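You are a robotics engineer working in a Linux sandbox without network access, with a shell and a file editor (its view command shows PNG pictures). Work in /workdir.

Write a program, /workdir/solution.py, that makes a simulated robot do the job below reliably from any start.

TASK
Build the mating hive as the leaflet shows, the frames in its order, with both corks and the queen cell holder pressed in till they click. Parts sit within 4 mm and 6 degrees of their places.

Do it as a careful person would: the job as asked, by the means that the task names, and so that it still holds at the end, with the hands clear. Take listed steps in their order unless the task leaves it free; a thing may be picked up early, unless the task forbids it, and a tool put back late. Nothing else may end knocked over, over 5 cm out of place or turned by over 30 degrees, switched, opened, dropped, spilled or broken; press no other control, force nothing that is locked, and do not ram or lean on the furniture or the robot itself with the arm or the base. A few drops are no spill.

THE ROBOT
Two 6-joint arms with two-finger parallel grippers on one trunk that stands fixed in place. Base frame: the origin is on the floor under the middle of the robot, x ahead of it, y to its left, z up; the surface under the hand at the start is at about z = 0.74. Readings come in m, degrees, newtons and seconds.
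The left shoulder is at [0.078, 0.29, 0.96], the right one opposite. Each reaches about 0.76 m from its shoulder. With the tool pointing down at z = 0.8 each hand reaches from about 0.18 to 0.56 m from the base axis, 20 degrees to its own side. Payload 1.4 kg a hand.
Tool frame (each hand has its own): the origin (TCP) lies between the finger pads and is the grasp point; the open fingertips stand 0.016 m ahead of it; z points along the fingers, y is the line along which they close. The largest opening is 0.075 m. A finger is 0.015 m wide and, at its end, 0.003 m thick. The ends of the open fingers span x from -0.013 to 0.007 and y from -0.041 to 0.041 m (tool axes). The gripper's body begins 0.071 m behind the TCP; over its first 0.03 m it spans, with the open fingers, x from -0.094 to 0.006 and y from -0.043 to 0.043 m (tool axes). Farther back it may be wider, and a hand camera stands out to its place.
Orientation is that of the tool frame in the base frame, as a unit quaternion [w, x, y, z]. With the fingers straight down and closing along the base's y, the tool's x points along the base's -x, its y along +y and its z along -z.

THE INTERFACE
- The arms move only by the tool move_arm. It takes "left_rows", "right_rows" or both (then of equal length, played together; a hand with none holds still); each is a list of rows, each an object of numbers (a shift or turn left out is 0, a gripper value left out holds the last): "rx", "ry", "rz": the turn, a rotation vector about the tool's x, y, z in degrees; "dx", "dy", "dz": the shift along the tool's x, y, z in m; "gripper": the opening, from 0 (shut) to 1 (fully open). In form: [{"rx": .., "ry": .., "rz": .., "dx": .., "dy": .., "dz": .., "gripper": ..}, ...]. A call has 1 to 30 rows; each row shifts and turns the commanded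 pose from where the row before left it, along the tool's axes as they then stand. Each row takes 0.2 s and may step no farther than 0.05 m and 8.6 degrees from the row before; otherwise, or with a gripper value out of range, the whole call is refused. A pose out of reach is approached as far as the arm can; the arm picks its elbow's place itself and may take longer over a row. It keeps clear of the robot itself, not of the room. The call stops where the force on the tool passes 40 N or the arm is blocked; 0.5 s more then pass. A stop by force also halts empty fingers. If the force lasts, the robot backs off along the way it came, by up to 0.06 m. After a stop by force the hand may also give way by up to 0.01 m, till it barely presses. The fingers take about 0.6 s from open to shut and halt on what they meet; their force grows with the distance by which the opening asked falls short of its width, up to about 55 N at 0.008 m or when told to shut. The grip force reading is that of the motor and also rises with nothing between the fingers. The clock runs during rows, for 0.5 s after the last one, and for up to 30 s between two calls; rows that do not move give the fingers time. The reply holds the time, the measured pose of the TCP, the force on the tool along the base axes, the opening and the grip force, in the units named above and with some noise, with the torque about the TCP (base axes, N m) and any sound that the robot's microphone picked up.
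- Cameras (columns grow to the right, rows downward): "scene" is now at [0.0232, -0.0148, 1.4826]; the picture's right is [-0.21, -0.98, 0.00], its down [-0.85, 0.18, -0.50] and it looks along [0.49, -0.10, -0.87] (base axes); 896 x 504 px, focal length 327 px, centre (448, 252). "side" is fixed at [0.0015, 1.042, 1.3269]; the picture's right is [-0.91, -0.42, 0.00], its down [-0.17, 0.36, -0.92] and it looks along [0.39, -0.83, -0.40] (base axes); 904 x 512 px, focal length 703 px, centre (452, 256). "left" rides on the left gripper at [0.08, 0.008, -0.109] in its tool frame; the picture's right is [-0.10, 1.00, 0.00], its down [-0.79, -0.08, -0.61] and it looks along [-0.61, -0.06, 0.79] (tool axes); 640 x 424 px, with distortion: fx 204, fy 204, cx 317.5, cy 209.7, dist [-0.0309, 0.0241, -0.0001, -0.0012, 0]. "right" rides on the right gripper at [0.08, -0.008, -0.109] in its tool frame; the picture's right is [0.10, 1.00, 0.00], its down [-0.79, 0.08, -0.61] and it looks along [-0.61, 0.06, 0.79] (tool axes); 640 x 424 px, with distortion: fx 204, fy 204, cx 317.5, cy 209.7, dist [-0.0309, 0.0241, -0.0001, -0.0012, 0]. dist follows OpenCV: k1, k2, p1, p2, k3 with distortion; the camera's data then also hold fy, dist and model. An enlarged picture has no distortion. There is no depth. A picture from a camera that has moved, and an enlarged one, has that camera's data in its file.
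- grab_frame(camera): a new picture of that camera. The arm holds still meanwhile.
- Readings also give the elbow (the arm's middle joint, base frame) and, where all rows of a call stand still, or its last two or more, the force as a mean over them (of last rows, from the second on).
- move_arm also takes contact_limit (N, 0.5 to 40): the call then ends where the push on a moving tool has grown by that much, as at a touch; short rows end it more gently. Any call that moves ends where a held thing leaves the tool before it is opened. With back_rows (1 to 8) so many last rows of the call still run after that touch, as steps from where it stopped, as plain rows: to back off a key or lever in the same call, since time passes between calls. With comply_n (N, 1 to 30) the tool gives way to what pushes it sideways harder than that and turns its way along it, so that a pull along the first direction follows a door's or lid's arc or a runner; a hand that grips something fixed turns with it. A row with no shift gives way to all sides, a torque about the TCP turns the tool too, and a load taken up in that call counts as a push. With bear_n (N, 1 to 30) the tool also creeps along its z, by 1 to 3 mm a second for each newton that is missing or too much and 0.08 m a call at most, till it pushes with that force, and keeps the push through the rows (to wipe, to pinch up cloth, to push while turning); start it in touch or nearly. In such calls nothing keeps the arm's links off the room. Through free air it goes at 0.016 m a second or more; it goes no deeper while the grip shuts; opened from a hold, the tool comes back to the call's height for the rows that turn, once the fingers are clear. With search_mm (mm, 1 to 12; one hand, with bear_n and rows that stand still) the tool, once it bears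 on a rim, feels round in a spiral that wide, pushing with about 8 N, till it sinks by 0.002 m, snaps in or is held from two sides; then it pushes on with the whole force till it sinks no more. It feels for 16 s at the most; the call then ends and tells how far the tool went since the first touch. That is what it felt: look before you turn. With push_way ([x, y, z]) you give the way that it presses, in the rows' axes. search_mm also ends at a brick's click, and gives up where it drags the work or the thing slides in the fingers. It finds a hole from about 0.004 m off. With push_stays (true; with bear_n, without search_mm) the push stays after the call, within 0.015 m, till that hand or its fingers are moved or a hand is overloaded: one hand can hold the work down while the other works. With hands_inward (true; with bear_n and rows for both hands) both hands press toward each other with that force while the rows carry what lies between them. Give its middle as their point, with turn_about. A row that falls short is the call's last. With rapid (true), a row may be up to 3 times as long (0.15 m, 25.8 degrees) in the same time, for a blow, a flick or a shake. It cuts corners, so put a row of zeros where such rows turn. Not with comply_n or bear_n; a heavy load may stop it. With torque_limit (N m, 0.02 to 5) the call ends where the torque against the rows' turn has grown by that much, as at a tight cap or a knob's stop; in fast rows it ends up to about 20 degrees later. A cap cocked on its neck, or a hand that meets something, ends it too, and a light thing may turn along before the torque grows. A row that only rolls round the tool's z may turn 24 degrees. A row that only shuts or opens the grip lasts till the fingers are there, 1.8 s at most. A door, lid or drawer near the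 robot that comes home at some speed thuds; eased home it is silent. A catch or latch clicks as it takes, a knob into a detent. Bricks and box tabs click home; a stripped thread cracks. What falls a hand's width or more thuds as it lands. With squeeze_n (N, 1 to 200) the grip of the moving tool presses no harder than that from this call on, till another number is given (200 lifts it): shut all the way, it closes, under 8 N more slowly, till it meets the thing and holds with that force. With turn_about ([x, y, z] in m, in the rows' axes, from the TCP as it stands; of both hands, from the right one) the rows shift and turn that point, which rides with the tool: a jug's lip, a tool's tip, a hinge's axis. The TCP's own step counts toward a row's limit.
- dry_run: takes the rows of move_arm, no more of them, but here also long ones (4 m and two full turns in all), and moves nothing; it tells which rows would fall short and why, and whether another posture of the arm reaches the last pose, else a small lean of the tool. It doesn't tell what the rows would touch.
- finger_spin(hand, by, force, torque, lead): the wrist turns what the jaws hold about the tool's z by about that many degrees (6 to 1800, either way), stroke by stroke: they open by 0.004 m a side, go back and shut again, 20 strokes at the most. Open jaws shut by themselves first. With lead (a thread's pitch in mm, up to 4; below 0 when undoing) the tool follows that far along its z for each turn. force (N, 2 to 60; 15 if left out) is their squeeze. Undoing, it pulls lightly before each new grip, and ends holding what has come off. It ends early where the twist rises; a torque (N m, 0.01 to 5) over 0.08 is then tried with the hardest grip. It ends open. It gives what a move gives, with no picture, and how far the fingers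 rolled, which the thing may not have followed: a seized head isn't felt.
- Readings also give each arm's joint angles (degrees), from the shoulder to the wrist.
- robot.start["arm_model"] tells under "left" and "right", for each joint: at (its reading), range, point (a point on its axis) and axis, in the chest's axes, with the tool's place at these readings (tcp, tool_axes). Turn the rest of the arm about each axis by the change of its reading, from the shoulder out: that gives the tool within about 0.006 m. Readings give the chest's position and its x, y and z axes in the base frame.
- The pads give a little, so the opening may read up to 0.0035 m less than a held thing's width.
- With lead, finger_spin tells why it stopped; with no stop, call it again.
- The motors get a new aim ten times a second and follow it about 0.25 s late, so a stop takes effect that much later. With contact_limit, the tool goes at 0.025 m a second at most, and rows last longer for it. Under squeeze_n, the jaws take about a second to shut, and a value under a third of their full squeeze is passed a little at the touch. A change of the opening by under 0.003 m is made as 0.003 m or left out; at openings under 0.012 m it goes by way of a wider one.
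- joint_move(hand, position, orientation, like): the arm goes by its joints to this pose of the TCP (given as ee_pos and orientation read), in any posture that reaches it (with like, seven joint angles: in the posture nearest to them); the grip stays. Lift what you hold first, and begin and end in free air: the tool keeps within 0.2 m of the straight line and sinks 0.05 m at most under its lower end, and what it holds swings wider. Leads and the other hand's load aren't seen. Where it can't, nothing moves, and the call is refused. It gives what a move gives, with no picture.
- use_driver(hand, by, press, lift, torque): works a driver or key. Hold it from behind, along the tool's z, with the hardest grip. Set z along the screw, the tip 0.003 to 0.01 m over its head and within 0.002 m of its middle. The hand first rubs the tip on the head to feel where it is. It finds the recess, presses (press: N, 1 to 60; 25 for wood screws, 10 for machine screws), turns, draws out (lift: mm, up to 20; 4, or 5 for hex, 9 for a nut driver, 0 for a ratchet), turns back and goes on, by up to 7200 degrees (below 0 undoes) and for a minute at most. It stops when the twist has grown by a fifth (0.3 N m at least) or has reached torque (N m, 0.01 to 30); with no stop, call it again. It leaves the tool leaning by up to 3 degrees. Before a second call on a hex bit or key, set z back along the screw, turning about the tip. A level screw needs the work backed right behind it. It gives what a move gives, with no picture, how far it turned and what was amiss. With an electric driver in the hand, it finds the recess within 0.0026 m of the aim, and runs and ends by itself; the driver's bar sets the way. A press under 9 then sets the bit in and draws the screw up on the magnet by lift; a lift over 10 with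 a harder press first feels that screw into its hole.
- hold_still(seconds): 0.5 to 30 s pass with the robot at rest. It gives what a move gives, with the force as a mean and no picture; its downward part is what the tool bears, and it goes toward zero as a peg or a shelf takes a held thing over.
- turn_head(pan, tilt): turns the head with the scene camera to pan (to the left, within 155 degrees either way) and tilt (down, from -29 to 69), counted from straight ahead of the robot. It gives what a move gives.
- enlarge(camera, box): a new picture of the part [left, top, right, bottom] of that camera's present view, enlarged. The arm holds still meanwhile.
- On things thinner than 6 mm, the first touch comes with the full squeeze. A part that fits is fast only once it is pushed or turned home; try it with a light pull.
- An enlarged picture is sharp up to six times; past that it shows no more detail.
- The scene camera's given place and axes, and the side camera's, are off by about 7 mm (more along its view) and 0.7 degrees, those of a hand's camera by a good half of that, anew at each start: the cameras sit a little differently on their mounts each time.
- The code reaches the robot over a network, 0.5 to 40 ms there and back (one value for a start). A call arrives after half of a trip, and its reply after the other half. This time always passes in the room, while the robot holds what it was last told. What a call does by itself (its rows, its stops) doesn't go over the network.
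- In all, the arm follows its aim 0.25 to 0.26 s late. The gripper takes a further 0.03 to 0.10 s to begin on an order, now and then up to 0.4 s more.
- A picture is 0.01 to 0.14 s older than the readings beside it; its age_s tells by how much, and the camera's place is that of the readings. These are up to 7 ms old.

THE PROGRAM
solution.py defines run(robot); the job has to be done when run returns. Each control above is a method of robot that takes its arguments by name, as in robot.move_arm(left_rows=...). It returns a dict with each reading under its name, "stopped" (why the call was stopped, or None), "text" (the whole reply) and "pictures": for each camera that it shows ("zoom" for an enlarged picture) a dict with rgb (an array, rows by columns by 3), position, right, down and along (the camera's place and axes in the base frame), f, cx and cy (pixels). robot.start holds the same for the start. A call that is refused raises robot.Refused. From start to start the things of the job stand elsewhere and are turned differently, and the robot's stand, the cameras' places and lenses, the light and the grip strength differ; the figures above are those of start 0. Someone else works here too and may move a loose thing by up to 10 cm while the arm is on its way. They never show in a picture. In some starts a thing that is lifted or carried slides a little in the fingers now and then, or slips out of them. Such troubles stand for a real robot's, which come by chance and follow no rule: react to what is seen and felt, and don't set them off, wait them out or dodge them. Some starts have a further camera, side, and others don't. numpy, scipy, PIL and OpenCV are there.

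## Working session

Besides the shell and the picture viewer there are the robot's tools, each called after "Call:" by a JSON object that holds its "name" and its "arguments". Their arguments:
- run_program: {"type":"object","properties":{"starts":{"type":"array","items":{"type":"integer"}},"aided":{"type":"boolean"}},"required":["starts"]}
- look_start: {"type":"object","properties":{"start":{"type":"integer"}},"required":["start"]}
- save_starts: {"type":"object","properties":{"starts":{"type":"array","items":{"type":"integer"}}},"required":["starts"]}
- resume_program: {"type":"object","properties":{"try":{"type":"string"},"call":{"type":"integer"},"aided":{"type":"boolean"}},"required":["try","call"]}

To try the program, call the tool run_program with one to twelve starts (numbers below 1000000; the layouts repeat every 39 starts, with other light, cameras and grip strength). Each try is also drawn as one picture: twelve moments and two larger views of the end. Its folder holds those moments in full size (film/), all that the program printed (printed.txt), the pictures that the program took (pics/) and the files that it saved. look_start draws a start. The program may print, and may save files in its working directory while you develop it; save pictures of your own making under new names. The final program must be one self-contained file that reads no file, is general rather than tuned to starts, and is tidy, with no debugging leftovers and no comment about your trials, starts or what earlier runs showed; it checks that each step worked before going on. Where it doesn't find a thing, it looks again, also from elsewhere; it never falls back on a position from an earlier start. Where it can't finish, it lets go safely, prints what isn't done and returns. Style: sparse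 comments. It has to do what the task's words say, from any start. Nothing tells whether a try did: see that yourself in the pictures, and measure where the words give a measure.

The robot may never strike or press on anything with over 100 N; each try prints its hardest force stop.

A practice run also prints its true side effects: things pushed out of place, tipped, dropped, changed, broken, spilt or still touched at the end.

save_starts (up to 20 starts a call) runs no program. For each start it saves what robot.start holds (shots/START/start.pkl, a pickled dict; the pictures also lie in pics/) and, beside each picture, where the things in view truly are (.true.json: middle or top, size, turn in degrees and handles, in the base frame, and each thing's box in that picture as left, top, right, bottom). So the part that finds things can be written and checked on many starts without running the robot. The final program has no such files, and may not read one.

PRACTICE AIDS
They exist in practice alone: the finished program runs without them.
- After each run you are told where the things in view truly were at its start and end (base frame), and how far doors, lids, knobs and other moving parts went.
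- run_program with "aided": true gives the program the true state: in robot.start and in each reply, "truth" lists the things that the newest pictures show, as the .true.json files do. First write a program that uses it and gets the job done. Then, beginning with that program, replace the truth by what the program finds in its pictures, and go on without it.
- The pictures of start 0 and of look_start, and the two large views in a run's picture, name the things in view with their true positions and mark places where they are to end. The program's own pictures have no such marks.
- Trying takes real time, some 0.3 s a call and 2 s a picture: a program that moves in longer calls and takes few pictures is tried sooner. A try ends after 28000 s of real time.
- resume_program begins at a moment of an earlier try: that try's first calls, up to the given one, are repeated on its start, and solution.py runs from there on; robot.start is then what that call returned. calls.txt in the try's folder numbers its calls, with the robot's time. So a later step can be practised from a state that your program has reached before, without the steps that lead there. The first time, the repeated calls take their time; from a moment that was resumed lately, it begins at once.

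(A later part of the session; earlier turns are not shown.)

```bash
cd /workdir; cat src/g_hand.py; cat src/h_plan.py
```

```text
# ---------------------------------------------------------------- the gripper and the room that it moves in

def blade(rings, s):
    """A finger, from rings of (z, x of its back, thickness)."""
    return Shape([Solid([(x, s * (y + 0.25), z) for z, back, thick in pair for x in (back, 6) for y in (0, thick)], 'black')
                  for pair in zip(rings, rings[1:])])


FINGER_FACE = {s: blade(((15.6, -5.7, 2.45), (0, -19.6, 5.3), (-11.5, -26.1, 7.4), (-30, -38.7, 15.2), (-50, -60, 23.5)), s) for s in BOTH}
FINGER = {s: blade(((16, -6, 2.6), (-11.5, -33, 7.6), (-28, -51, 15), (-48, -93, 24), (-71, -95, 28)), s) for s in BOTH}
PALM = Shape([block((-95, 7), 90, (-101, -68), 'black'), peg(-44, 0, ((60, -166), (60, -101)), 'black')])
LENS = Shape([block((-15, 60), 24, (-136, -118), 'black'), block((60, 96), 44, (-142, -104), 'black')])


def gripper(T, width, fingers=FINGER):
    return [Thing('finger', fingers[s], T @ pose(Y * s * width / 2)) for s in BOTH] + [Thing('palm', PALM, T)]


def dots(shape, least, growth):
    """Points on a shape's surface, the farther from the origin the sparser, and their spacing."""
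    rng = np.random.default_rng(0)
    pts = [shape.corners, shape.pts]
    for s in shape.hard:
        inner = np.sum(s.corners[rng.integers(len(s.corners), size=(3000, 3))] * rng.dirichlet(np.ones(3), 3000)[..., None], 1)
        pts.append(inner[s.depth(inner) > -1e-4])
    pts = np.vstack(pts)
    pace = least * MM + growth * np.linalg.norm(pts, axis=1)
    free, keep = np.ones(len(pts), bool), []
    while free.any():
        keep.append(free.argmax())
        free &= np.linalg.norm(pts - pts[keep[-1]], axis=1) > pace[keep[-1]]
    return pts[keep], pace[keep]


class Hull:
    """Points on the gripper, which follow its opening."""

    def __init__(self, least, growth):
        finger, rest = dots(FINGER[1], least, growth), dots(Shape(PALM.hard + LENS.hard), least, growth)
        self.pts = np.vstack([finger[0], finger[0] * (1, -1, 1), rest[0]])
        self.size = np.concatenate([finger[1], finger[1], rest[1]])
        self.side = np.repeat([0.5, -0.5, 0], [len(finger[0]), len(finger[0]), len(rest[0])])

    def at(self, T, width):
        T = np.asarray(T)
        local = self.pts + (np.broadcast_to(width, len(T))[:, None] * self.side)[..., None] * Y
        return local @ T[:, :3, :3].transpose(0, 2, 1) + T[:, None, :3, 3]


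FINE, COARSE = Hull(4, 0.14), Hull(7, 0.26)


def placed(Ts, pts):
    return pts @ Ts[:, :3, :3].transpose(0, 2, 1) + Ts[:, None, :3, 3]


def eyes_of(Ts):
    return placed(Ts, np.array([[0.08, 0, -0.109]]))[:, 0]


def limbs(p):
    """Middles of balls of 5 cm radius round the arm's links, from the foot to the wrist."""
    steps = [(1, 2, s) for s in np.linspace(0, 1, 6)] + [(2, 3, s) for s in np.linspace(0.2, 1, 5)] + [(3, 4, 0.9)]
    return np.stack([p[:, 0] - 0.05 * Z] + [p[:, a] * (1 - s) + p[:, b] * s for a, b, s in steps], 1)


def balls(chain, q, width, load=np.zeros((0, 3))):
    """The whole arm and its load as balls: middles (n by k by 3) and radii."""
    T, points = chain.forward(q)
    return np.hstack([limbs(points), COARSE.at(T, width), placed(T, load)]), np.r_[np.full(13, 0.05), 0.45 * COARSE.size, np.full(len(load), 0.004)]


def apart(a, ra, b, rb):
    """The least gap between two sets of balls, for each of n cases."""
    a, b = a.astype(np.float32), b.astype(np.float32)
    square = np.sum(a * a, -1)[..., None] + np.sum(b * b, -1)[..., None, :] - 2 * a @ np.swapaxes(b, -1, -2)
    return (np.sqrt(np.maximum(square, 0)) - np.add.outer(ra, rb).astype(np.float32)).min((-1, -2))


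MAST = np.array([(-0.01, 0, z) for z in np.arange(0.85, 1.5, 0.05)]), np.full(13, 0.05)


class Room:
    """The robot's platform, and the height of what stands on the table, also grown by some margins, in a grid of millimetres."""

    LOW, CELLS = np.array([0.1, -0.95]), np.array([850, 1550])
    MARGINS = (1, 4, 10, 22, 46)
    GRADES = ((0, 1), (1, 2), (2, 2), (3, 3))

    def __init__(self, things, platform=at(-500)):
        self.platform = platform
        height = np.full(self.CELLS, 0, np.uint16)
        for thing in things:
            for solid in thing.shape.hard:
                corners = carry(thing.T, solid.corners)
                (a, b), (c, d) = self.cell(corners.min(0)), self.cell(corners.max(0)) + 1
                n = solid.planes[:, :3] @ thing.T[:3, :3].T
                x, y = (np.arange(a, c) * MM + self.LOW[0])[:, None], np.arange(b, d) * MM + self.LOW[1]
                top, bottom = np.full((c - a, d - b), corners[:, 2].max()), np.full((c - a, d - b), -1.0)
                for (nx, ny, nz), e in zip(n, solid.planes[:, 3] - n @ thing.T[:3, 3]):
                    z = -(nx * x + ny * y + e) / (nz if abs(nz) > 1e-6 else 1e-6)
                    top, bottom = (np.minimum(top, z), bottom) if nz > -1e-6 else (top, np.maximum(bottom, z))
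                height[a:c, b:d] = np.maximum(height[a:c, b:d], np.where(top >= bottom, (top - TABLE_Z).clip(0) * 1e4, 0))
        self.height = height
        self.maps = np.array([cv2.dilate(height, np.ones((2 * round(0.85 * r) + 1,) * 2)) + 10 * r for r in self.MARGINS])

    def cell(self, p):
        return ((p[..., :2] - self.LOW) / MM + 0.5).astype(np.int32).clip(0, self.CELLS - 1)

    def ahead(self, pts):
        """How far points are in front of the platform."""
        front = self.platform[:3, 0]
        return pts @ front - (self.platform[:3, 3] @ front + PLATFORM.high[0])

    def over(self, pts, margin):
        """Whether all points of each set are clear, by the margin with that index."""
        c, z = self.cell(pts), pts[..., 2]
        beside = np.maximum(self.ahead(pts), np.maximum(z - PLATFORM.high[2], PLATFORM.low[2] - z)) > np.take(self.MARGINS, margin) * MM
        return np.all(beside & ((z - TABLE_Z) * 1e4 > self.maps[margin, c[..., 0], c[..., 1]]), -1)

    def bare(self, pts):
        c = self.cell(pts)
        return np.all((self.maps[2, c[..., 0], c[..., 1]] == 10 * self.MARGINS[2]) & (self.ahead(pts) > 0.03), -1)

    def shows(self, eyes, spots):
        """Whether the lines of sight from eyes to spots are free."""
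        way = eyes - spots
        way = way * np.minimum(1, 0.16 / way[..., 2:].clip(MM))
        return self.over((spots + 3 * MM * Z)[..., None, :] + way[..., None, :] * np.linspace(0.07, 1, 24)[:, None], 0)

    def settled(self, thing, eye):
        """The thing's lowest pose along the line of sight that is free of the table and of low things."""
        shifts = np.outer(np.arange(-15, 16) * MM, unit(eye - thing.centre))
        pts = carry(thing.T, thing.shape.pts) + shifts[:, None]
        ground = np.min([self.height[tuple(self.cell(pts + d).T)].T for d in 2 * MM * np.array([X, -X, Y, -Y])], 0) * 1e-4
        free = np.all(pts[..., 2] > TABLE_Z - 0.4 * MM + np.where(ground < 0.035, ground, 0), 1)
        return shifted(thing.T, shifts[free.argmax()]) if free.any() else thing.T

    def clear(self, chain, q, width, grade, load=None):
        """Whether the arm, and points that it carries, are clear of the things and the robot at joint angles q."""
        width, grade = np.broadcast_to(width, len(q)), np.broadcast_to(grade, len(q))
        if len(q) > 500:
            return np.concatenate([self.clear(chain, *[a[k:k + 500] for a in (q, width, grade)], load) for k in range(0, len(q), 500)])
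        T, points = chain.forward(q)
        arm, grades = limbs(points), np.array(self.GRADES)[grade]
        good = self.over(FINE.at(T, width), grades[:, (FINE.pts[:, 2] < -0.008).astype(int)]) & self.over(arm[:, 5:], 4)
        if load is not None:
            good &= self.over(placed(T, load), grades[:, :1])

        # The robot keeps clear of its platform by its own readings, wherever the hand truly is.
        i = np.flatnonzero(good & (T[:, 0, 3] < 0.36) & (T[:, 2, 3] < 0.96))
        read = FINE.at(arm_chain(chain.hand, q[i])[0], width[i])
        good[i] = ~np.all((read > PLATFORM.low - 7 * MM) & (read < PLATFORM.high + 7 * MM), -1).any(1)
        i = np.flatnonzero(good)
        hull = COARSE.at(T[i], width[i])
        if load is not None:
            hull = np.hstack([hull, placed(T[i], load)])
        size = np.full(hull.shape[1], 0.012)
        good[i] = ((apart(hull, size, arm[i, :8], np.full(8, 0.05)) > 0) & (apart(hull, size, *MAST) > 0.01)
                   & (apart(arm[i, 4:], np.full(9, 0.05), *MAST) > 0))
        return good


# ---------------------------------------------------------------- grips and plans

def round_spots(z, width):
    return [((0, 0, z), (np.cos(a), np.sin(a), 0), width, 8, 0) for a in np.arange(6) * np.pi / 6]


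def frame_spots(body):
    return ([((x, 0, z), Y, body, 4.5, abs(x) / 60 + (z - 74) / 6) for x in range(-42, 43, 14) for z in (74, 77.5)]
            + [((56 * s, 0, 74), axis, width, 4.5, 2.5) for s in BOTH for axis, width in ((Y, 10), (Z, 12))])


def end_spots(*across):
    return ([((x, 0, 82), Y, 10, 7, abs(x) / 40) for x in (-32, -16, 0, 16, 32)]
            + [((37 * s, 0, z), Y, 10, 7, 1) for s in BOTH for z in (12, 50)] + [((0, -11.5, z), X, 48, 5, 2) for z in (18, 30)]
            + [((x * s, 0, z), X, width, 7, 2) for s in BOTH for x, z, width in across])


SLIDE_SPOTS = ([((0, -11, 54), X, 13.8, 6, 0), ((0, -11, 54), Z, 16, 6, 0.3), ((0, 0, 31), Z, 62, 5, 1.5)]
               + [((0, 0, z), X, 36, 7, 0.8) for z in (12, 26, 40, 54)]
               + [((x, 0, z), Y, 3, 7, 0.3) for x, z in ((0, 9), (9, 12), (-9, 12), (10, 30), (-10, 30))])

# Where a part can be pinched: the point, the line of closing, the width, the room left beside each finger and a cost.
SPOTS = {
    'side wall': ([((28 * k, 0, 83), Y, 10, 7, abs(k) * 0.5) for k in range(-3, 4)]
                  + [((28 * k, 0, z), X, 16.4, 3.3, 1.5 + abs(k) * 0.4 + (z - 85) / 3) for k in range(-3, 4) for z in (85, 86.5, 88)]
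                  + [((103 * s, 0, 50), Y, 10, 7, 2) for s in BOTH] + [((x, 0, 11), Y, 10, 7, 1) for x in (-50, 0, 50)]),
    'entrance wall': end_spots((30.25, 4, 34.5)), 'vent wall': end_spots((29.25, 27, 36.5)),
    'entrance slide': SLIDE_SPOTS, 'vent slide': SLIDE_SPOTS, 'feeder': frame_spots(20),
    **dict.fromkeys(('honey frame', 'dark frame', 'wax frame', 'dummy'), frame_spots(15)),
    'crown board': [((42 * s, 0, 22), (np.cos(a), np.sin(a), 0), 18, 8, 2 * np.sin(a) ** 2) for s in BOTH for a in np.arange(6) * np.pi / 6],
    'cork': round_spots(14, 24) + [((0, 0, 10.4), Z, 20.8, 8, 1)], 'holder': round_spots(8.5, 21.6),
    'roof': [((x, 0, 62), Y, 20, 9, abs(x) / 30) for x in range(-60, 61, 20)],
}
# Where a thing can be pinched only to drag it.
HANDLES = {'roof': [((x * s, 0, 62), Y, 20, 9, 0) for x in (100, 135) for s in BOTH],
           'hive': [((123 * s, 55 * t, z), X, 26, 9, z / 30) for s in BOTH for t in BOTH for z in (65, 90, 114)],
           'rack': [((57 * s, 36 * k, 75), X, 10, 7, 0) for s in BOTH for k in (-3.9, -3, -1, 1, 3, 3.9)],
           'stand': [((70 * s, y, 22), Y, 23.6, 7, 0) for s in BOTH for y in (50, 98)],
           'tray': [((x, 0, 22), Y, width, 7, 0) for x, width in ((-92.5, 44), (40.5, 18), (94.5, 18))]}
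WEIGHT = {'side wall': 1.0, 'entrance wall': 0.5, 'vent wall': 0.5, 'crown board': 0.9, 'roof': 2.0, **dict.fromkeys(BAR_PAINT, 0.4)}
SMALL = ('entrance slide', 'vent slide', 'cork', 'holder')
FITTINGS = ('rack', 'stand', 'tray')
STAND_OFF = 35


class Holds:
    """Ways to hold a part: tool poses in its frame, widths, openings that clear it, costs, and the poses before the fingers shut."""

    def __init__(self, G, width, opening, cost, A=None):
        self.G, self.width, self.opening, self.cost = np.asarray(G), np.asarray(width), np.asarray(opening), np.asarray(cost, float)
        self.A = self.G if A is None else np.asarray(A)

    def __len__(self):
        return len(self.cost)

    def __getitem__(self, i):
        return Holds(self.G[i], self.width[i], self.opening[i], self.cost[i], self.A[i])

    def askew(self):
        return Holds(self.A, self.width, self.opening, self.cost)

    def plus(self, cost):
        """Those that stay possible with an added cost, the cheapest first."""
        total = self.cost + cost
        return Holds(self.G, self.width, self.opening, total, self.A)[np.argsort(total)[:np.isfinite(total).sum()]]


def squared(name, G, hold):
    """The tool's pose G in a part's frame, once the fingers have centred the part and turned it square to them."""
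    y = unit(G[:3, 1] * (1, 1, 0)) if name in ROUND and abs(hold.G[2, 1]) < 0.5 else hold.G[:3, 1]
    return tool_pose(G[:3, 3] + y * ((hold.G[:3, 3] - G[:3, 3]) @ y), G[:3, 2] - y * (G[:3, 2] @ y), y)


def pinch(point, axis):
    return tool_pose(np.array(point) * MM, -Z if axis[2] == 0 else Y, np.array(axis))


@functools.cache
def grips(name, dragging=False):
    shape, rows = SHAPES[name], []
    for point, axis, width, room, cost in SPOTS.get(name, []) + HANDLES.get(name, []) * dragging:
        first = pinch(point, axis)
        manners = [(4, room, 0), (8.5, room, 0.4), (12, room, 0.7)] + [(13.5, 3.5, 2)] * (name in SMALL)
        for flip, angle, (depth, room, fine) in itertools.product((0, 180), range(0, 360, 15), manners):
            rows.append((first @ turn(Y, angle) @ turn(Z, flip) @ at(0, 0, -depth), width * MM, (width + 2 * room) * MM, cost + fine))
    holds = Holds(*zip(*rows))
    pts = np.hstack([FINE.at(holds.G, holds.width + 3 * MM), FINE.at(holds.G, holds.opening), FINE.at(holds.G @ at(0, 0, -15), holds.opening)])
    near = np.all((pts > shape.low - MM) & (pts < shape.high + MM), -1)
    hit = np.zeros(near.shape, bool)
    hit[near] = np.min([s.depth(pts[near]) for s in shape.hard], 0) < 0.9 * MM
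    return holds[~hit.any(1)]


@functools.cache
def rough_grips(name, count=16000):
    """The grips, and others that are askew to the part, so that it turns as the fingers shut."""
    rng, pts, true = np.random.default_rng(0), SHAPES[name].pts, grips(name)
    rows = list(zip(true.G, true.width, true.opening, true.cost, true.G))
    if name not in SMALL:
        for (G, width, opening, cost, _), lean in itertools.product(list(rows), (-7, -3.5, 3.5, 7)):
            rows.append((G, width, opening + 2 * MM, cost + abs(lean) / 3, G @ at(0, 0, 4) @ turn(X, lean) @ at(0, 0, -4)))
    for k in rng.integers(len(SPOTS[name]), size=count * (name in SMALL)):
        point, axis, width, _, cost = SPOTS[name][k]
        angle, twist, lean, depth = rng.uniform((0, -45, -25, 4), (360, 45, 25, 13))
        G = pinch(point, axis) @ turn(Y, angle) @ turn(Z, twist + 180 * rng.integers(2)) @ turn(X, lean) @ at(0, 0, -depth)
        x, y, z = carry(inv(G), pts).T / MM
        within, deeper = [(z < end) & (x < 8) & (x > z - end - 7) for end in (18, 22)]
        y, wider, skew = y[within], y[deeper], np.hypot(twist, lean)
        if len(y) and np.ptp(y) < min(width + 3 + 0.6 * skew, 63) and not (name == 'holder' and pts[within, 2].min() < -9 * MM):
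            G = G @ at(0, (y.min() + y.max()) / 2)
            cost += 1 + (skew / 22) ** 2 + depth / 10 + (np.ptp(wider) - np.ptp(y)) / 4
< truncated lines 277-338 >
...         cost += 0.3 + 1.5 * np.exp(-np.sum(((holds.G - G)[:, :3] / (0.6, 0.6, 0.6, 0.025)) ** 2, (1, 2)))
        return q, np.where((room > 3) & (np.abs(q - q[:, :1]).max((1, 2)) < 60), cost, np.inf)

    def rate(self, chain, holds, poses, way, care=1):
        """The cost of each hold (rows) on the part at each pose (columns)."""
        i, j = np.indices((len(holds), len(poses))).reshape(2, -1)
        if not len(i):
            return np.zeros((len(holds), len(poses)))
        q, cost = self.strain(chain, holds[i], poses[j], way, care)
        for grade, fine in ((0, np.inf), (1, 1.0)):
            left = np.flatnonzero(np.isfinite(cost))
            for k in range(q.shape[1]):
                good = self.room.clear(chain, q[left, k], (holds.opening if k < 3 else holds.width)[i[left]], grade)
                cost[left[~good]] += fine
                left = left[good]
        left = np.flatnonzero(np.isfinite(cost))
        T = poses[j[left]] @ holds.G[i[left]]
        eyes = eyes_of(T @ at(0, 0, -STAND_OFF))
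        cost[left] += 2.0 * ~self.room.shows(eyes, T[:, :3, 3]) + 8.0 * (eyes[:, 2] < T[:, 2, 3] + 0.01)
        return cost.reshape(len(holds), -1)

    def placing(self, chain, holds):
        care = 5 if self.name in PRESSED else 1
        return self.rate(chain, holds, self.places, self.way_in, care) + 24 * np.linalg.norm(self.places[:, 2, :2], axis=1)

    def direct(self, chain, holds):
        if not len(holds):
            return Plan()
        cost = holds.cost[:, None] + self.placing(chain, holds)
        i, j = np.unravel_index(cost.argmin(), cost.shape)
        return Plan(cost[i, j], chain, holds[i], 'place', self.places[j])

    def hand_over(self, giver, gives, taker, takes, enough=5):
        marks = np.array([(0, 0, 5), (-44, 0, -100), (-44, 0, -140), (75, 0, -120), (-45, 0, -50)]) * MM, np.array([7, 48, 34, 24, 26]) * MM
        gives, takes = some_of(gives, 500), some_of(takes, 800)
        i, j = np.nonzero(apart(placed(gives.G, marks[0])[:, None], marks[1], placed(takes.G, marks[0])[None], marks[1]) > 0)
        plans = []
        for k in np.argsort(gives.cost[i] + takes.cost[j])[:1500]:
            give, take = gives[i[k]], takes[j[k]]
            for hull, share in ((COARSE, 0.15), (FINE, 0.3)):
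                a, b = [hull.at([h.G, h.G @ at(0, 0, -22)], h.opening).reshape(-1, 3) for h in (give, take)]
                spare = apart(a, np.tile(share * hull.size, 2), b, np.tile(share * hull.size, 2)) / MM
                if spare < 2:
                    break
            else:
                plans.append(self.meet(giver, give, taker, take))
                plans[-1].cost += max(0, 10 - spare) / 4
                if sum(np.isfinite(p.cost) for p in plans) >= enough or len(plans) > 10 * enough:
                    break
        return cheapest(plans)

    def meet(self, giver, give, taker, take):
        S = stations() @ pose(-SHAPES[self.name].centre)
        qs, cost = [], 4 + give.cost + take.cost + (1 - S[:, 2, 2]) * WEIGHT.get(self.name, 0)
        for chain, hold in ((giver, give), (taker, take)):
            q, c = self.strain(chain, hold[None], S, ())
            qs.append(q)
            cost = cost + 0.5 * c
        k = np.argsort(cost)[:30]
        k = k[np.isfinite(cost[k])]
        for chain, hold, q in zip((giver, taker), (give, take), qs):
            k = k[self.room.clear(chain, q[k, 0], hold.opening, 3, carry(inv(hold.G), outline(self.name)))]
            k = k[self.room.clear(chain, q[k, 2], hold.opening, 3)]
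        if len(k):
            (a, ra), (b, rb) = balls(giver, qs[0][k, 0], give.opening), balls(taker, qs[1][k, 0], take.opening)
            k = k[np.minimum(apart(a[:, :13], ra[:13], b, rb), apart(a, ra, b[:, :13], rb[:13])) > 0.03]
        return Plan(cost[k[0]], giver, give, 'hand over', S[k[0]], taker, take) if len(k) else Plan()

    def by_table(self, starts, ends, rest, later=None):
        """A spot to set the part down at, from which it is easily taken with one of the end holds, also in a later room."""
        taker, up = later or self, [0.03 * Z]
        S = np.array([pose((*RNG.uniform((0.245, -0.55), (0.55, 0.45)), TABLE_Z), turn(Z, RNG.uniform(0, 360))) @ rest for _ in range(5000)])
        for some in (outline(self.name)[::10], outline(self.name)):
            pts = placed(S, some)
            S = S[self.room.bare(pts) & taker.room.bare(pts) & np.all(pts[..., :2] @ self.top[:, :2].T + self.top[:, 2] < 0, (1, 2))]
        S = S[np.argsort(np.abs(S[:, 1, 3] + 0.05) + RNG.uniform(0, 0.5, len(S)))[:400]]
        ends = {c: h[COARSE.at(rest @ h.G, h.opening)[..., 2].min(1) > MM] for c, h in ends.items()}
        starts, ends = [{c: some_of(h, n) for c, h in some.items()} for some, n in ((starts, 30), (ends, 250 if later else 40))]
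        before = {c: h.cost[:, None] + self.rate(c, h, S, up) for c, h in starts.items()}
        usable = np.flatnonzero(np.any([np.isfinite(cost).any(0) for cost in before.values()], 0))[:120]
        ease = np.zeros((2, len(S)))
        ease[:, usable] = [np.exp(-h.cost[:, None] - taker.rate(c, h, S[usable], up)).sum(0) for c, h in ends.items()]
        after = -np.log(ease + 0.01).sum(0) if later else 1 - np.log(ease.sum(0) + 1e-99)
        after[ease.sum(0) == 0] = np.inf
        plans = []
        for chain, cost in before.items():
            if cost.size:
                i, j = np.unravel_index((cost + after).argmin(), cost.shape)
                plans.append(Plan(5 + 2 * ('wall' in self.name) + cost[i, j] + after[j], chain, starts[chain][i], 'set down', S[j]))
        return cheapest(plans)

    def aside(self, starts, T, later):
        """A plan to set the part down, as it lies at T, where it is easy to take."""
        rest = lying(SHAPES[self.name], T[2, :3])
        ends = later.ends() if self.name in PRESSED else dict.fromkeys(self.chains, grips(self.name))
        return self.by_table(starts, {c: h[h.G[:, :3, 2] @ rest[2, :3] < -0.4] for c, h in ends.items()}, rest, later)

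    def ends(self):
        every = grips(self.name)
        return {c: every.plus(self.placing(c, every).min(1)) for c in self.chains}

    def picks(self, T, way_out, every=None):
        every = every or grips(self.name)
        return {c: every.plus(self.rate(c, every.askew(), T[None], way_out)[:, 0]) for c in self.chains}

    def hardship(self, poses, holds=None):
        """How hard the part is to take at each pose, with any hold or with those listed by arm; beyond reach it keeps rising."""
        if holds is None:
            every = grips(self.name, True)
            every = every[every.G[:, :3, 2] @ poses[0, 2, :3] < -0.3]
            holds = dict.fromkeys(self.chains, every[np.random.default_rng(0).permutation(len(every))[:250]])
        holds = {c: h for c, h in holds.items() if len(h)}
        spare = np.max([[c.solve(S @ h.G)[1].max() for S in poses] for c, h in holds.items()], 0)
        far = 120 * (np.min([np.linalg.norm(poses[:, :3, 3] - arm_base(c.hand), axis=1) for c in holds], 0) - 0.55).clip(0)
        cost = 30 - spare.clip(max=15) / 4
        best = np.argsort(cost + far, kind='stable')[:120]
        for c, h in holds.items():
            cost[best] = np.minimum(cost[best], (h.cost[:, None] + self.rate(c, h, poses[best], [0.03 * Z])).min(0))
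        return cost + far

    def plan(self, starts, detours=0):
        """The best plan that begins with one of these holds, listed by arm. Each detour so far counts against another."""
        best = cheapest(self.direct(c, h[:150]) for c, h in starts.items())
        least = min((h.cost[0] for h in starts.values() if len(h)), default=np.inf)
        best.cost -= 5 * detours
        if best.cost <= least + 5:
            return best
        every, ends = grips(self.name), self.ends()
        other = dict(zip(self.chains, self.chains[::-1]))
        plans = [best]
        if 'slide' not in self.name:
            plans += [self.by_table(starts, ends, group[0].T) for group in rests(self.name)]
        if self.name not in PRESSED + ('roof',) and (self.name != 'crown board' or not np.isfinite(cheapest(plans).cost)):
            plans += [self.hand_over(c, h, other[c], ends[other[c]]) for c, h in starts.items()]
        if self.name != 'roof' and not np.isfinite(cheapest(plans).cost):
            for c, holds in starts.items():
                plans += self.there_and_back(c, holds, other[c], every, ends[c])
        best = cheapest(plans)
        last = best.then or best
        if last.kind == 'hand over':
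            last.then = self.direct(last.taker, last.take[None])
        return best

    def there_and_back(self, chain, holds, helper, every, ends):
        plans = []
        order = np.argsort(every.cost + RNG.uniform(0, 1.5, len(every)))
        for k in order[:60 if len(holds) and len(ends) else 0]:
            first = self.hand_over(chain, holds[:40], helper, every[[k]], 1)
            if np.isfinite(first.cost):
                first.then = self.hand_over(helper, every[[k]], chain, ends[:60], 1)
                first.cost += first.then.cost
                plans += [first] * int(np.isfinite(first.cost))
            if len(plans) > 3:
                break
        return plans


class Slider(Planner):
    """Finds a way to drag or push a thing over the table."""

    def __init__(self, chains, world, thing):
        super().__init__(chains, world.room([thing]), thing.name, [], [], world.top())
        self.thing, self.whole = thing, world.room()

    def moved(self, shifts, angles):
        S = np.tile(self.thing.T, (len(angles), 1, 1))
        R, centre = Rotation.from_rotvec(np.outer(angles, Z)).as_matrix(), self.thing.centre
        S[:, :3, :3], S[:, :3, 3] = R @ S[0, :3, :3], centre + shifts + R @ (S[0, :3, 3] - centre)
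        return S

    def risk(self, S):
        """The cost of running the thing into others or near the table's edge."""
        pts = placed(S, outline(self.name))
        height = self.room.height[tuple(self.room.cell(pts).T)].T
        crowded = np.mean((height > 0) - 0.8 * (height > 5000) + (self.room.ahead(pts) < 0.01), 1)
        over = np.max(S[:, :2, 3] @ self.top[:, :2].T + self.top[:, 2], 1) + 0.3 * self.thing.shape.radius
        return 60 * crowded + 200 * over.clip(0)

    def drag(self, chain, judge, drift):
        holds = some_of(self.picks(self.thing.T, [], rough_grips(self.name, 80000) if self.name in SMALL else grips(self.name, True))[chain], 16)
        if not len(holds):
            return Plan()
        shifts = (RNG.normal(0, 0.035, (900, 3)) * RNG.choice([0.3, 1, 1, 2, 2], (900, 1)) + drift) * (1, 1, 0)
        angles = RNG.normal(0, 1, 900) * RNG.choice([0, 0.06, 0.35], 900)
        S, half = self.moved(shifts, angles), self.moved(shifts / 2, angles / 2)
        cost = holds.cost[:, None] + 0.2 * (self.rate(chain, holds, S, []) + self.rate(chain, holds, half, []))
        total = 0.2 * cost.min(0) + np.maximum(self.risk(S), self.risk(half)) + 10 * np.linalg.norm(shifts, axis=1) + np.abs(angles)
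        k = np.flatnonzero(np.isfinite(total))
        total[k] += judge(S[k]) if len(k) else 0
        k = total.argmin()
        hold = holds[cost[:, k].argmin()]
        return Plan(total[k], chain, hold, 'drag', S[k], end=S[k] @ hold.G)

    def push(self, chain, judge, high):
        """A push with the fingertips at some height (mm) over the table."""
        thing, n = self.thing, 1500
        solid = Room([thing]).height > 10 * high
        soft = cv2.GaussianBlur(solid.astype(np.float32), (0, 0), 2 if self.name in SMALL else 6)
        rim = np.argwhere(~solid & (soft > 0.4))
        rim = rim[np.linalg.norm(rim * MM + Room.LOW - arm_base(chain.hand)[:2], axis=1) < 0.76]
        if not len(rim):
            return Plan()
        rim = RNG.choice(rim, n)
        inward = np.dstack(np.gradient(soft))[tuple(rim.T)] @ (1, 1j)
        inward = np.exp(1j * np.angle(inward))
        touch, way = (rim * MM + Room.LOW) @ (1, 1j), inward * np.exp(1j * RNG.uniform(-0.6, 0.6, n))

        # Plane vectors are complex numbers here. The thing slides and turns under a tip that doesn't slip.
        spread, wanted = 0.8 * thing.shape.radius, RNG.uniform(0.015, 0.13, n)
        shift, angle, travel = np.zeros(n, complex), np.zeros(n), np.zeros(n)
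        for _ in range(65):
            lever = 1j * (touch - complex(*thing.centre[:2])) * np.exp(1j * angle) / spread
            force = way - lever * (lever * way.conj()).real / (1 + np.abs(lever) ** 2)
            step = 2 * MM * (travel < wanted) * (np.abs(np.angle(force / inward / np.exp(1j * angle))) < 0.6)
            shift, angle, travel = shift + force * step, angle + (lever * force.conj()).real / spread * step, travel + step
        shift, touch, inward, way = [np.column_stack([c.real, c.imag, np.zeros(n)]) for c in (shift, touch, inward, way)]
        S = self.moved(shift, angle)
        cost = np.where(travel > 0.01, self.risk(S) + 10 * travel + judge(S), np.inf)
        for k in np.argsort(cost)[:np.isfinite(cost).sum()]:
            for spare in np.array((7,) if self.name in SMALL else (7, 12, 17, 24)) * MM:
                d = way[k] * (travel[k] + spare)
                T = self.poke(chain, touch[k] - spare * way[k] + Z * (TABLE_Z + (high + 1) * MM), d)
                if T is not None:
                    return Plan(cost[k], chain, Holds(inv(thing.T) @ T, 0, 0, 0), 'push', S[k], end=shifted(T, d))
        return Plan()

    def poke(self, chain, tip, d):
        """A pose of the shut fingers with their tip at a point, from which they can travel by d."""
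        lean = np.cross(unit(tip - arm_base(chain.hand)), Z) * RNG.uniform(-0.3, 1.1, (250, 1)) + RNG.normal(0, 0.3, (250, 3))
        T = np.tile(np.eye(4), (250, 1, 1))
        T[:, :3, :3] = (Rotation.from_rotvec(lean) * Rotation.from_rotvec(np.outer(RNG.uniform(0, 2 * np.pi, 250), Z))).as_matrix() * (-1, 1, -1)
        T[:, :3, 3], back = tip - 0.016 * T[:, :3, 2], -0.01 * unit(d)
        for shift, room, grade in ((0 * d, self.whole, 0), (d, self.room, 0), (d / 2, self.room, 0), (back, self.whole, 0), (back + 0.04 * Z, self.whole, 1)):
            q, spare = chain.solve(pose(shift) @ T)
            T = T[spare > 4][room.clear(chain, q[spare > 4], 0, grade)]
            if not len(T):
                return None
        return T[T[:, 2, 2].argmin()]

    def best(self, hardship, gain, drift):
        """The best way that makes the thing less hard to deal with, by gain at least. Drags are sought round a drift."""
        def judge(S):
            hard = hardship(S)
            return np.where(hard < hardship(self.thing.T[None])[0] - gain, hard, np.inf)

        plan = cheapest(self.drag(chain, judge, drift) for chain in self.chains)
        levels = (5,) if self.name in SMALL else (10, 62) if self.name == 'roof' else (10,)
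        return plan if np.isfinite(plan.cost) else cheapest(self.push(chain, judge, high) for chain in self.chains for high in levels)
```

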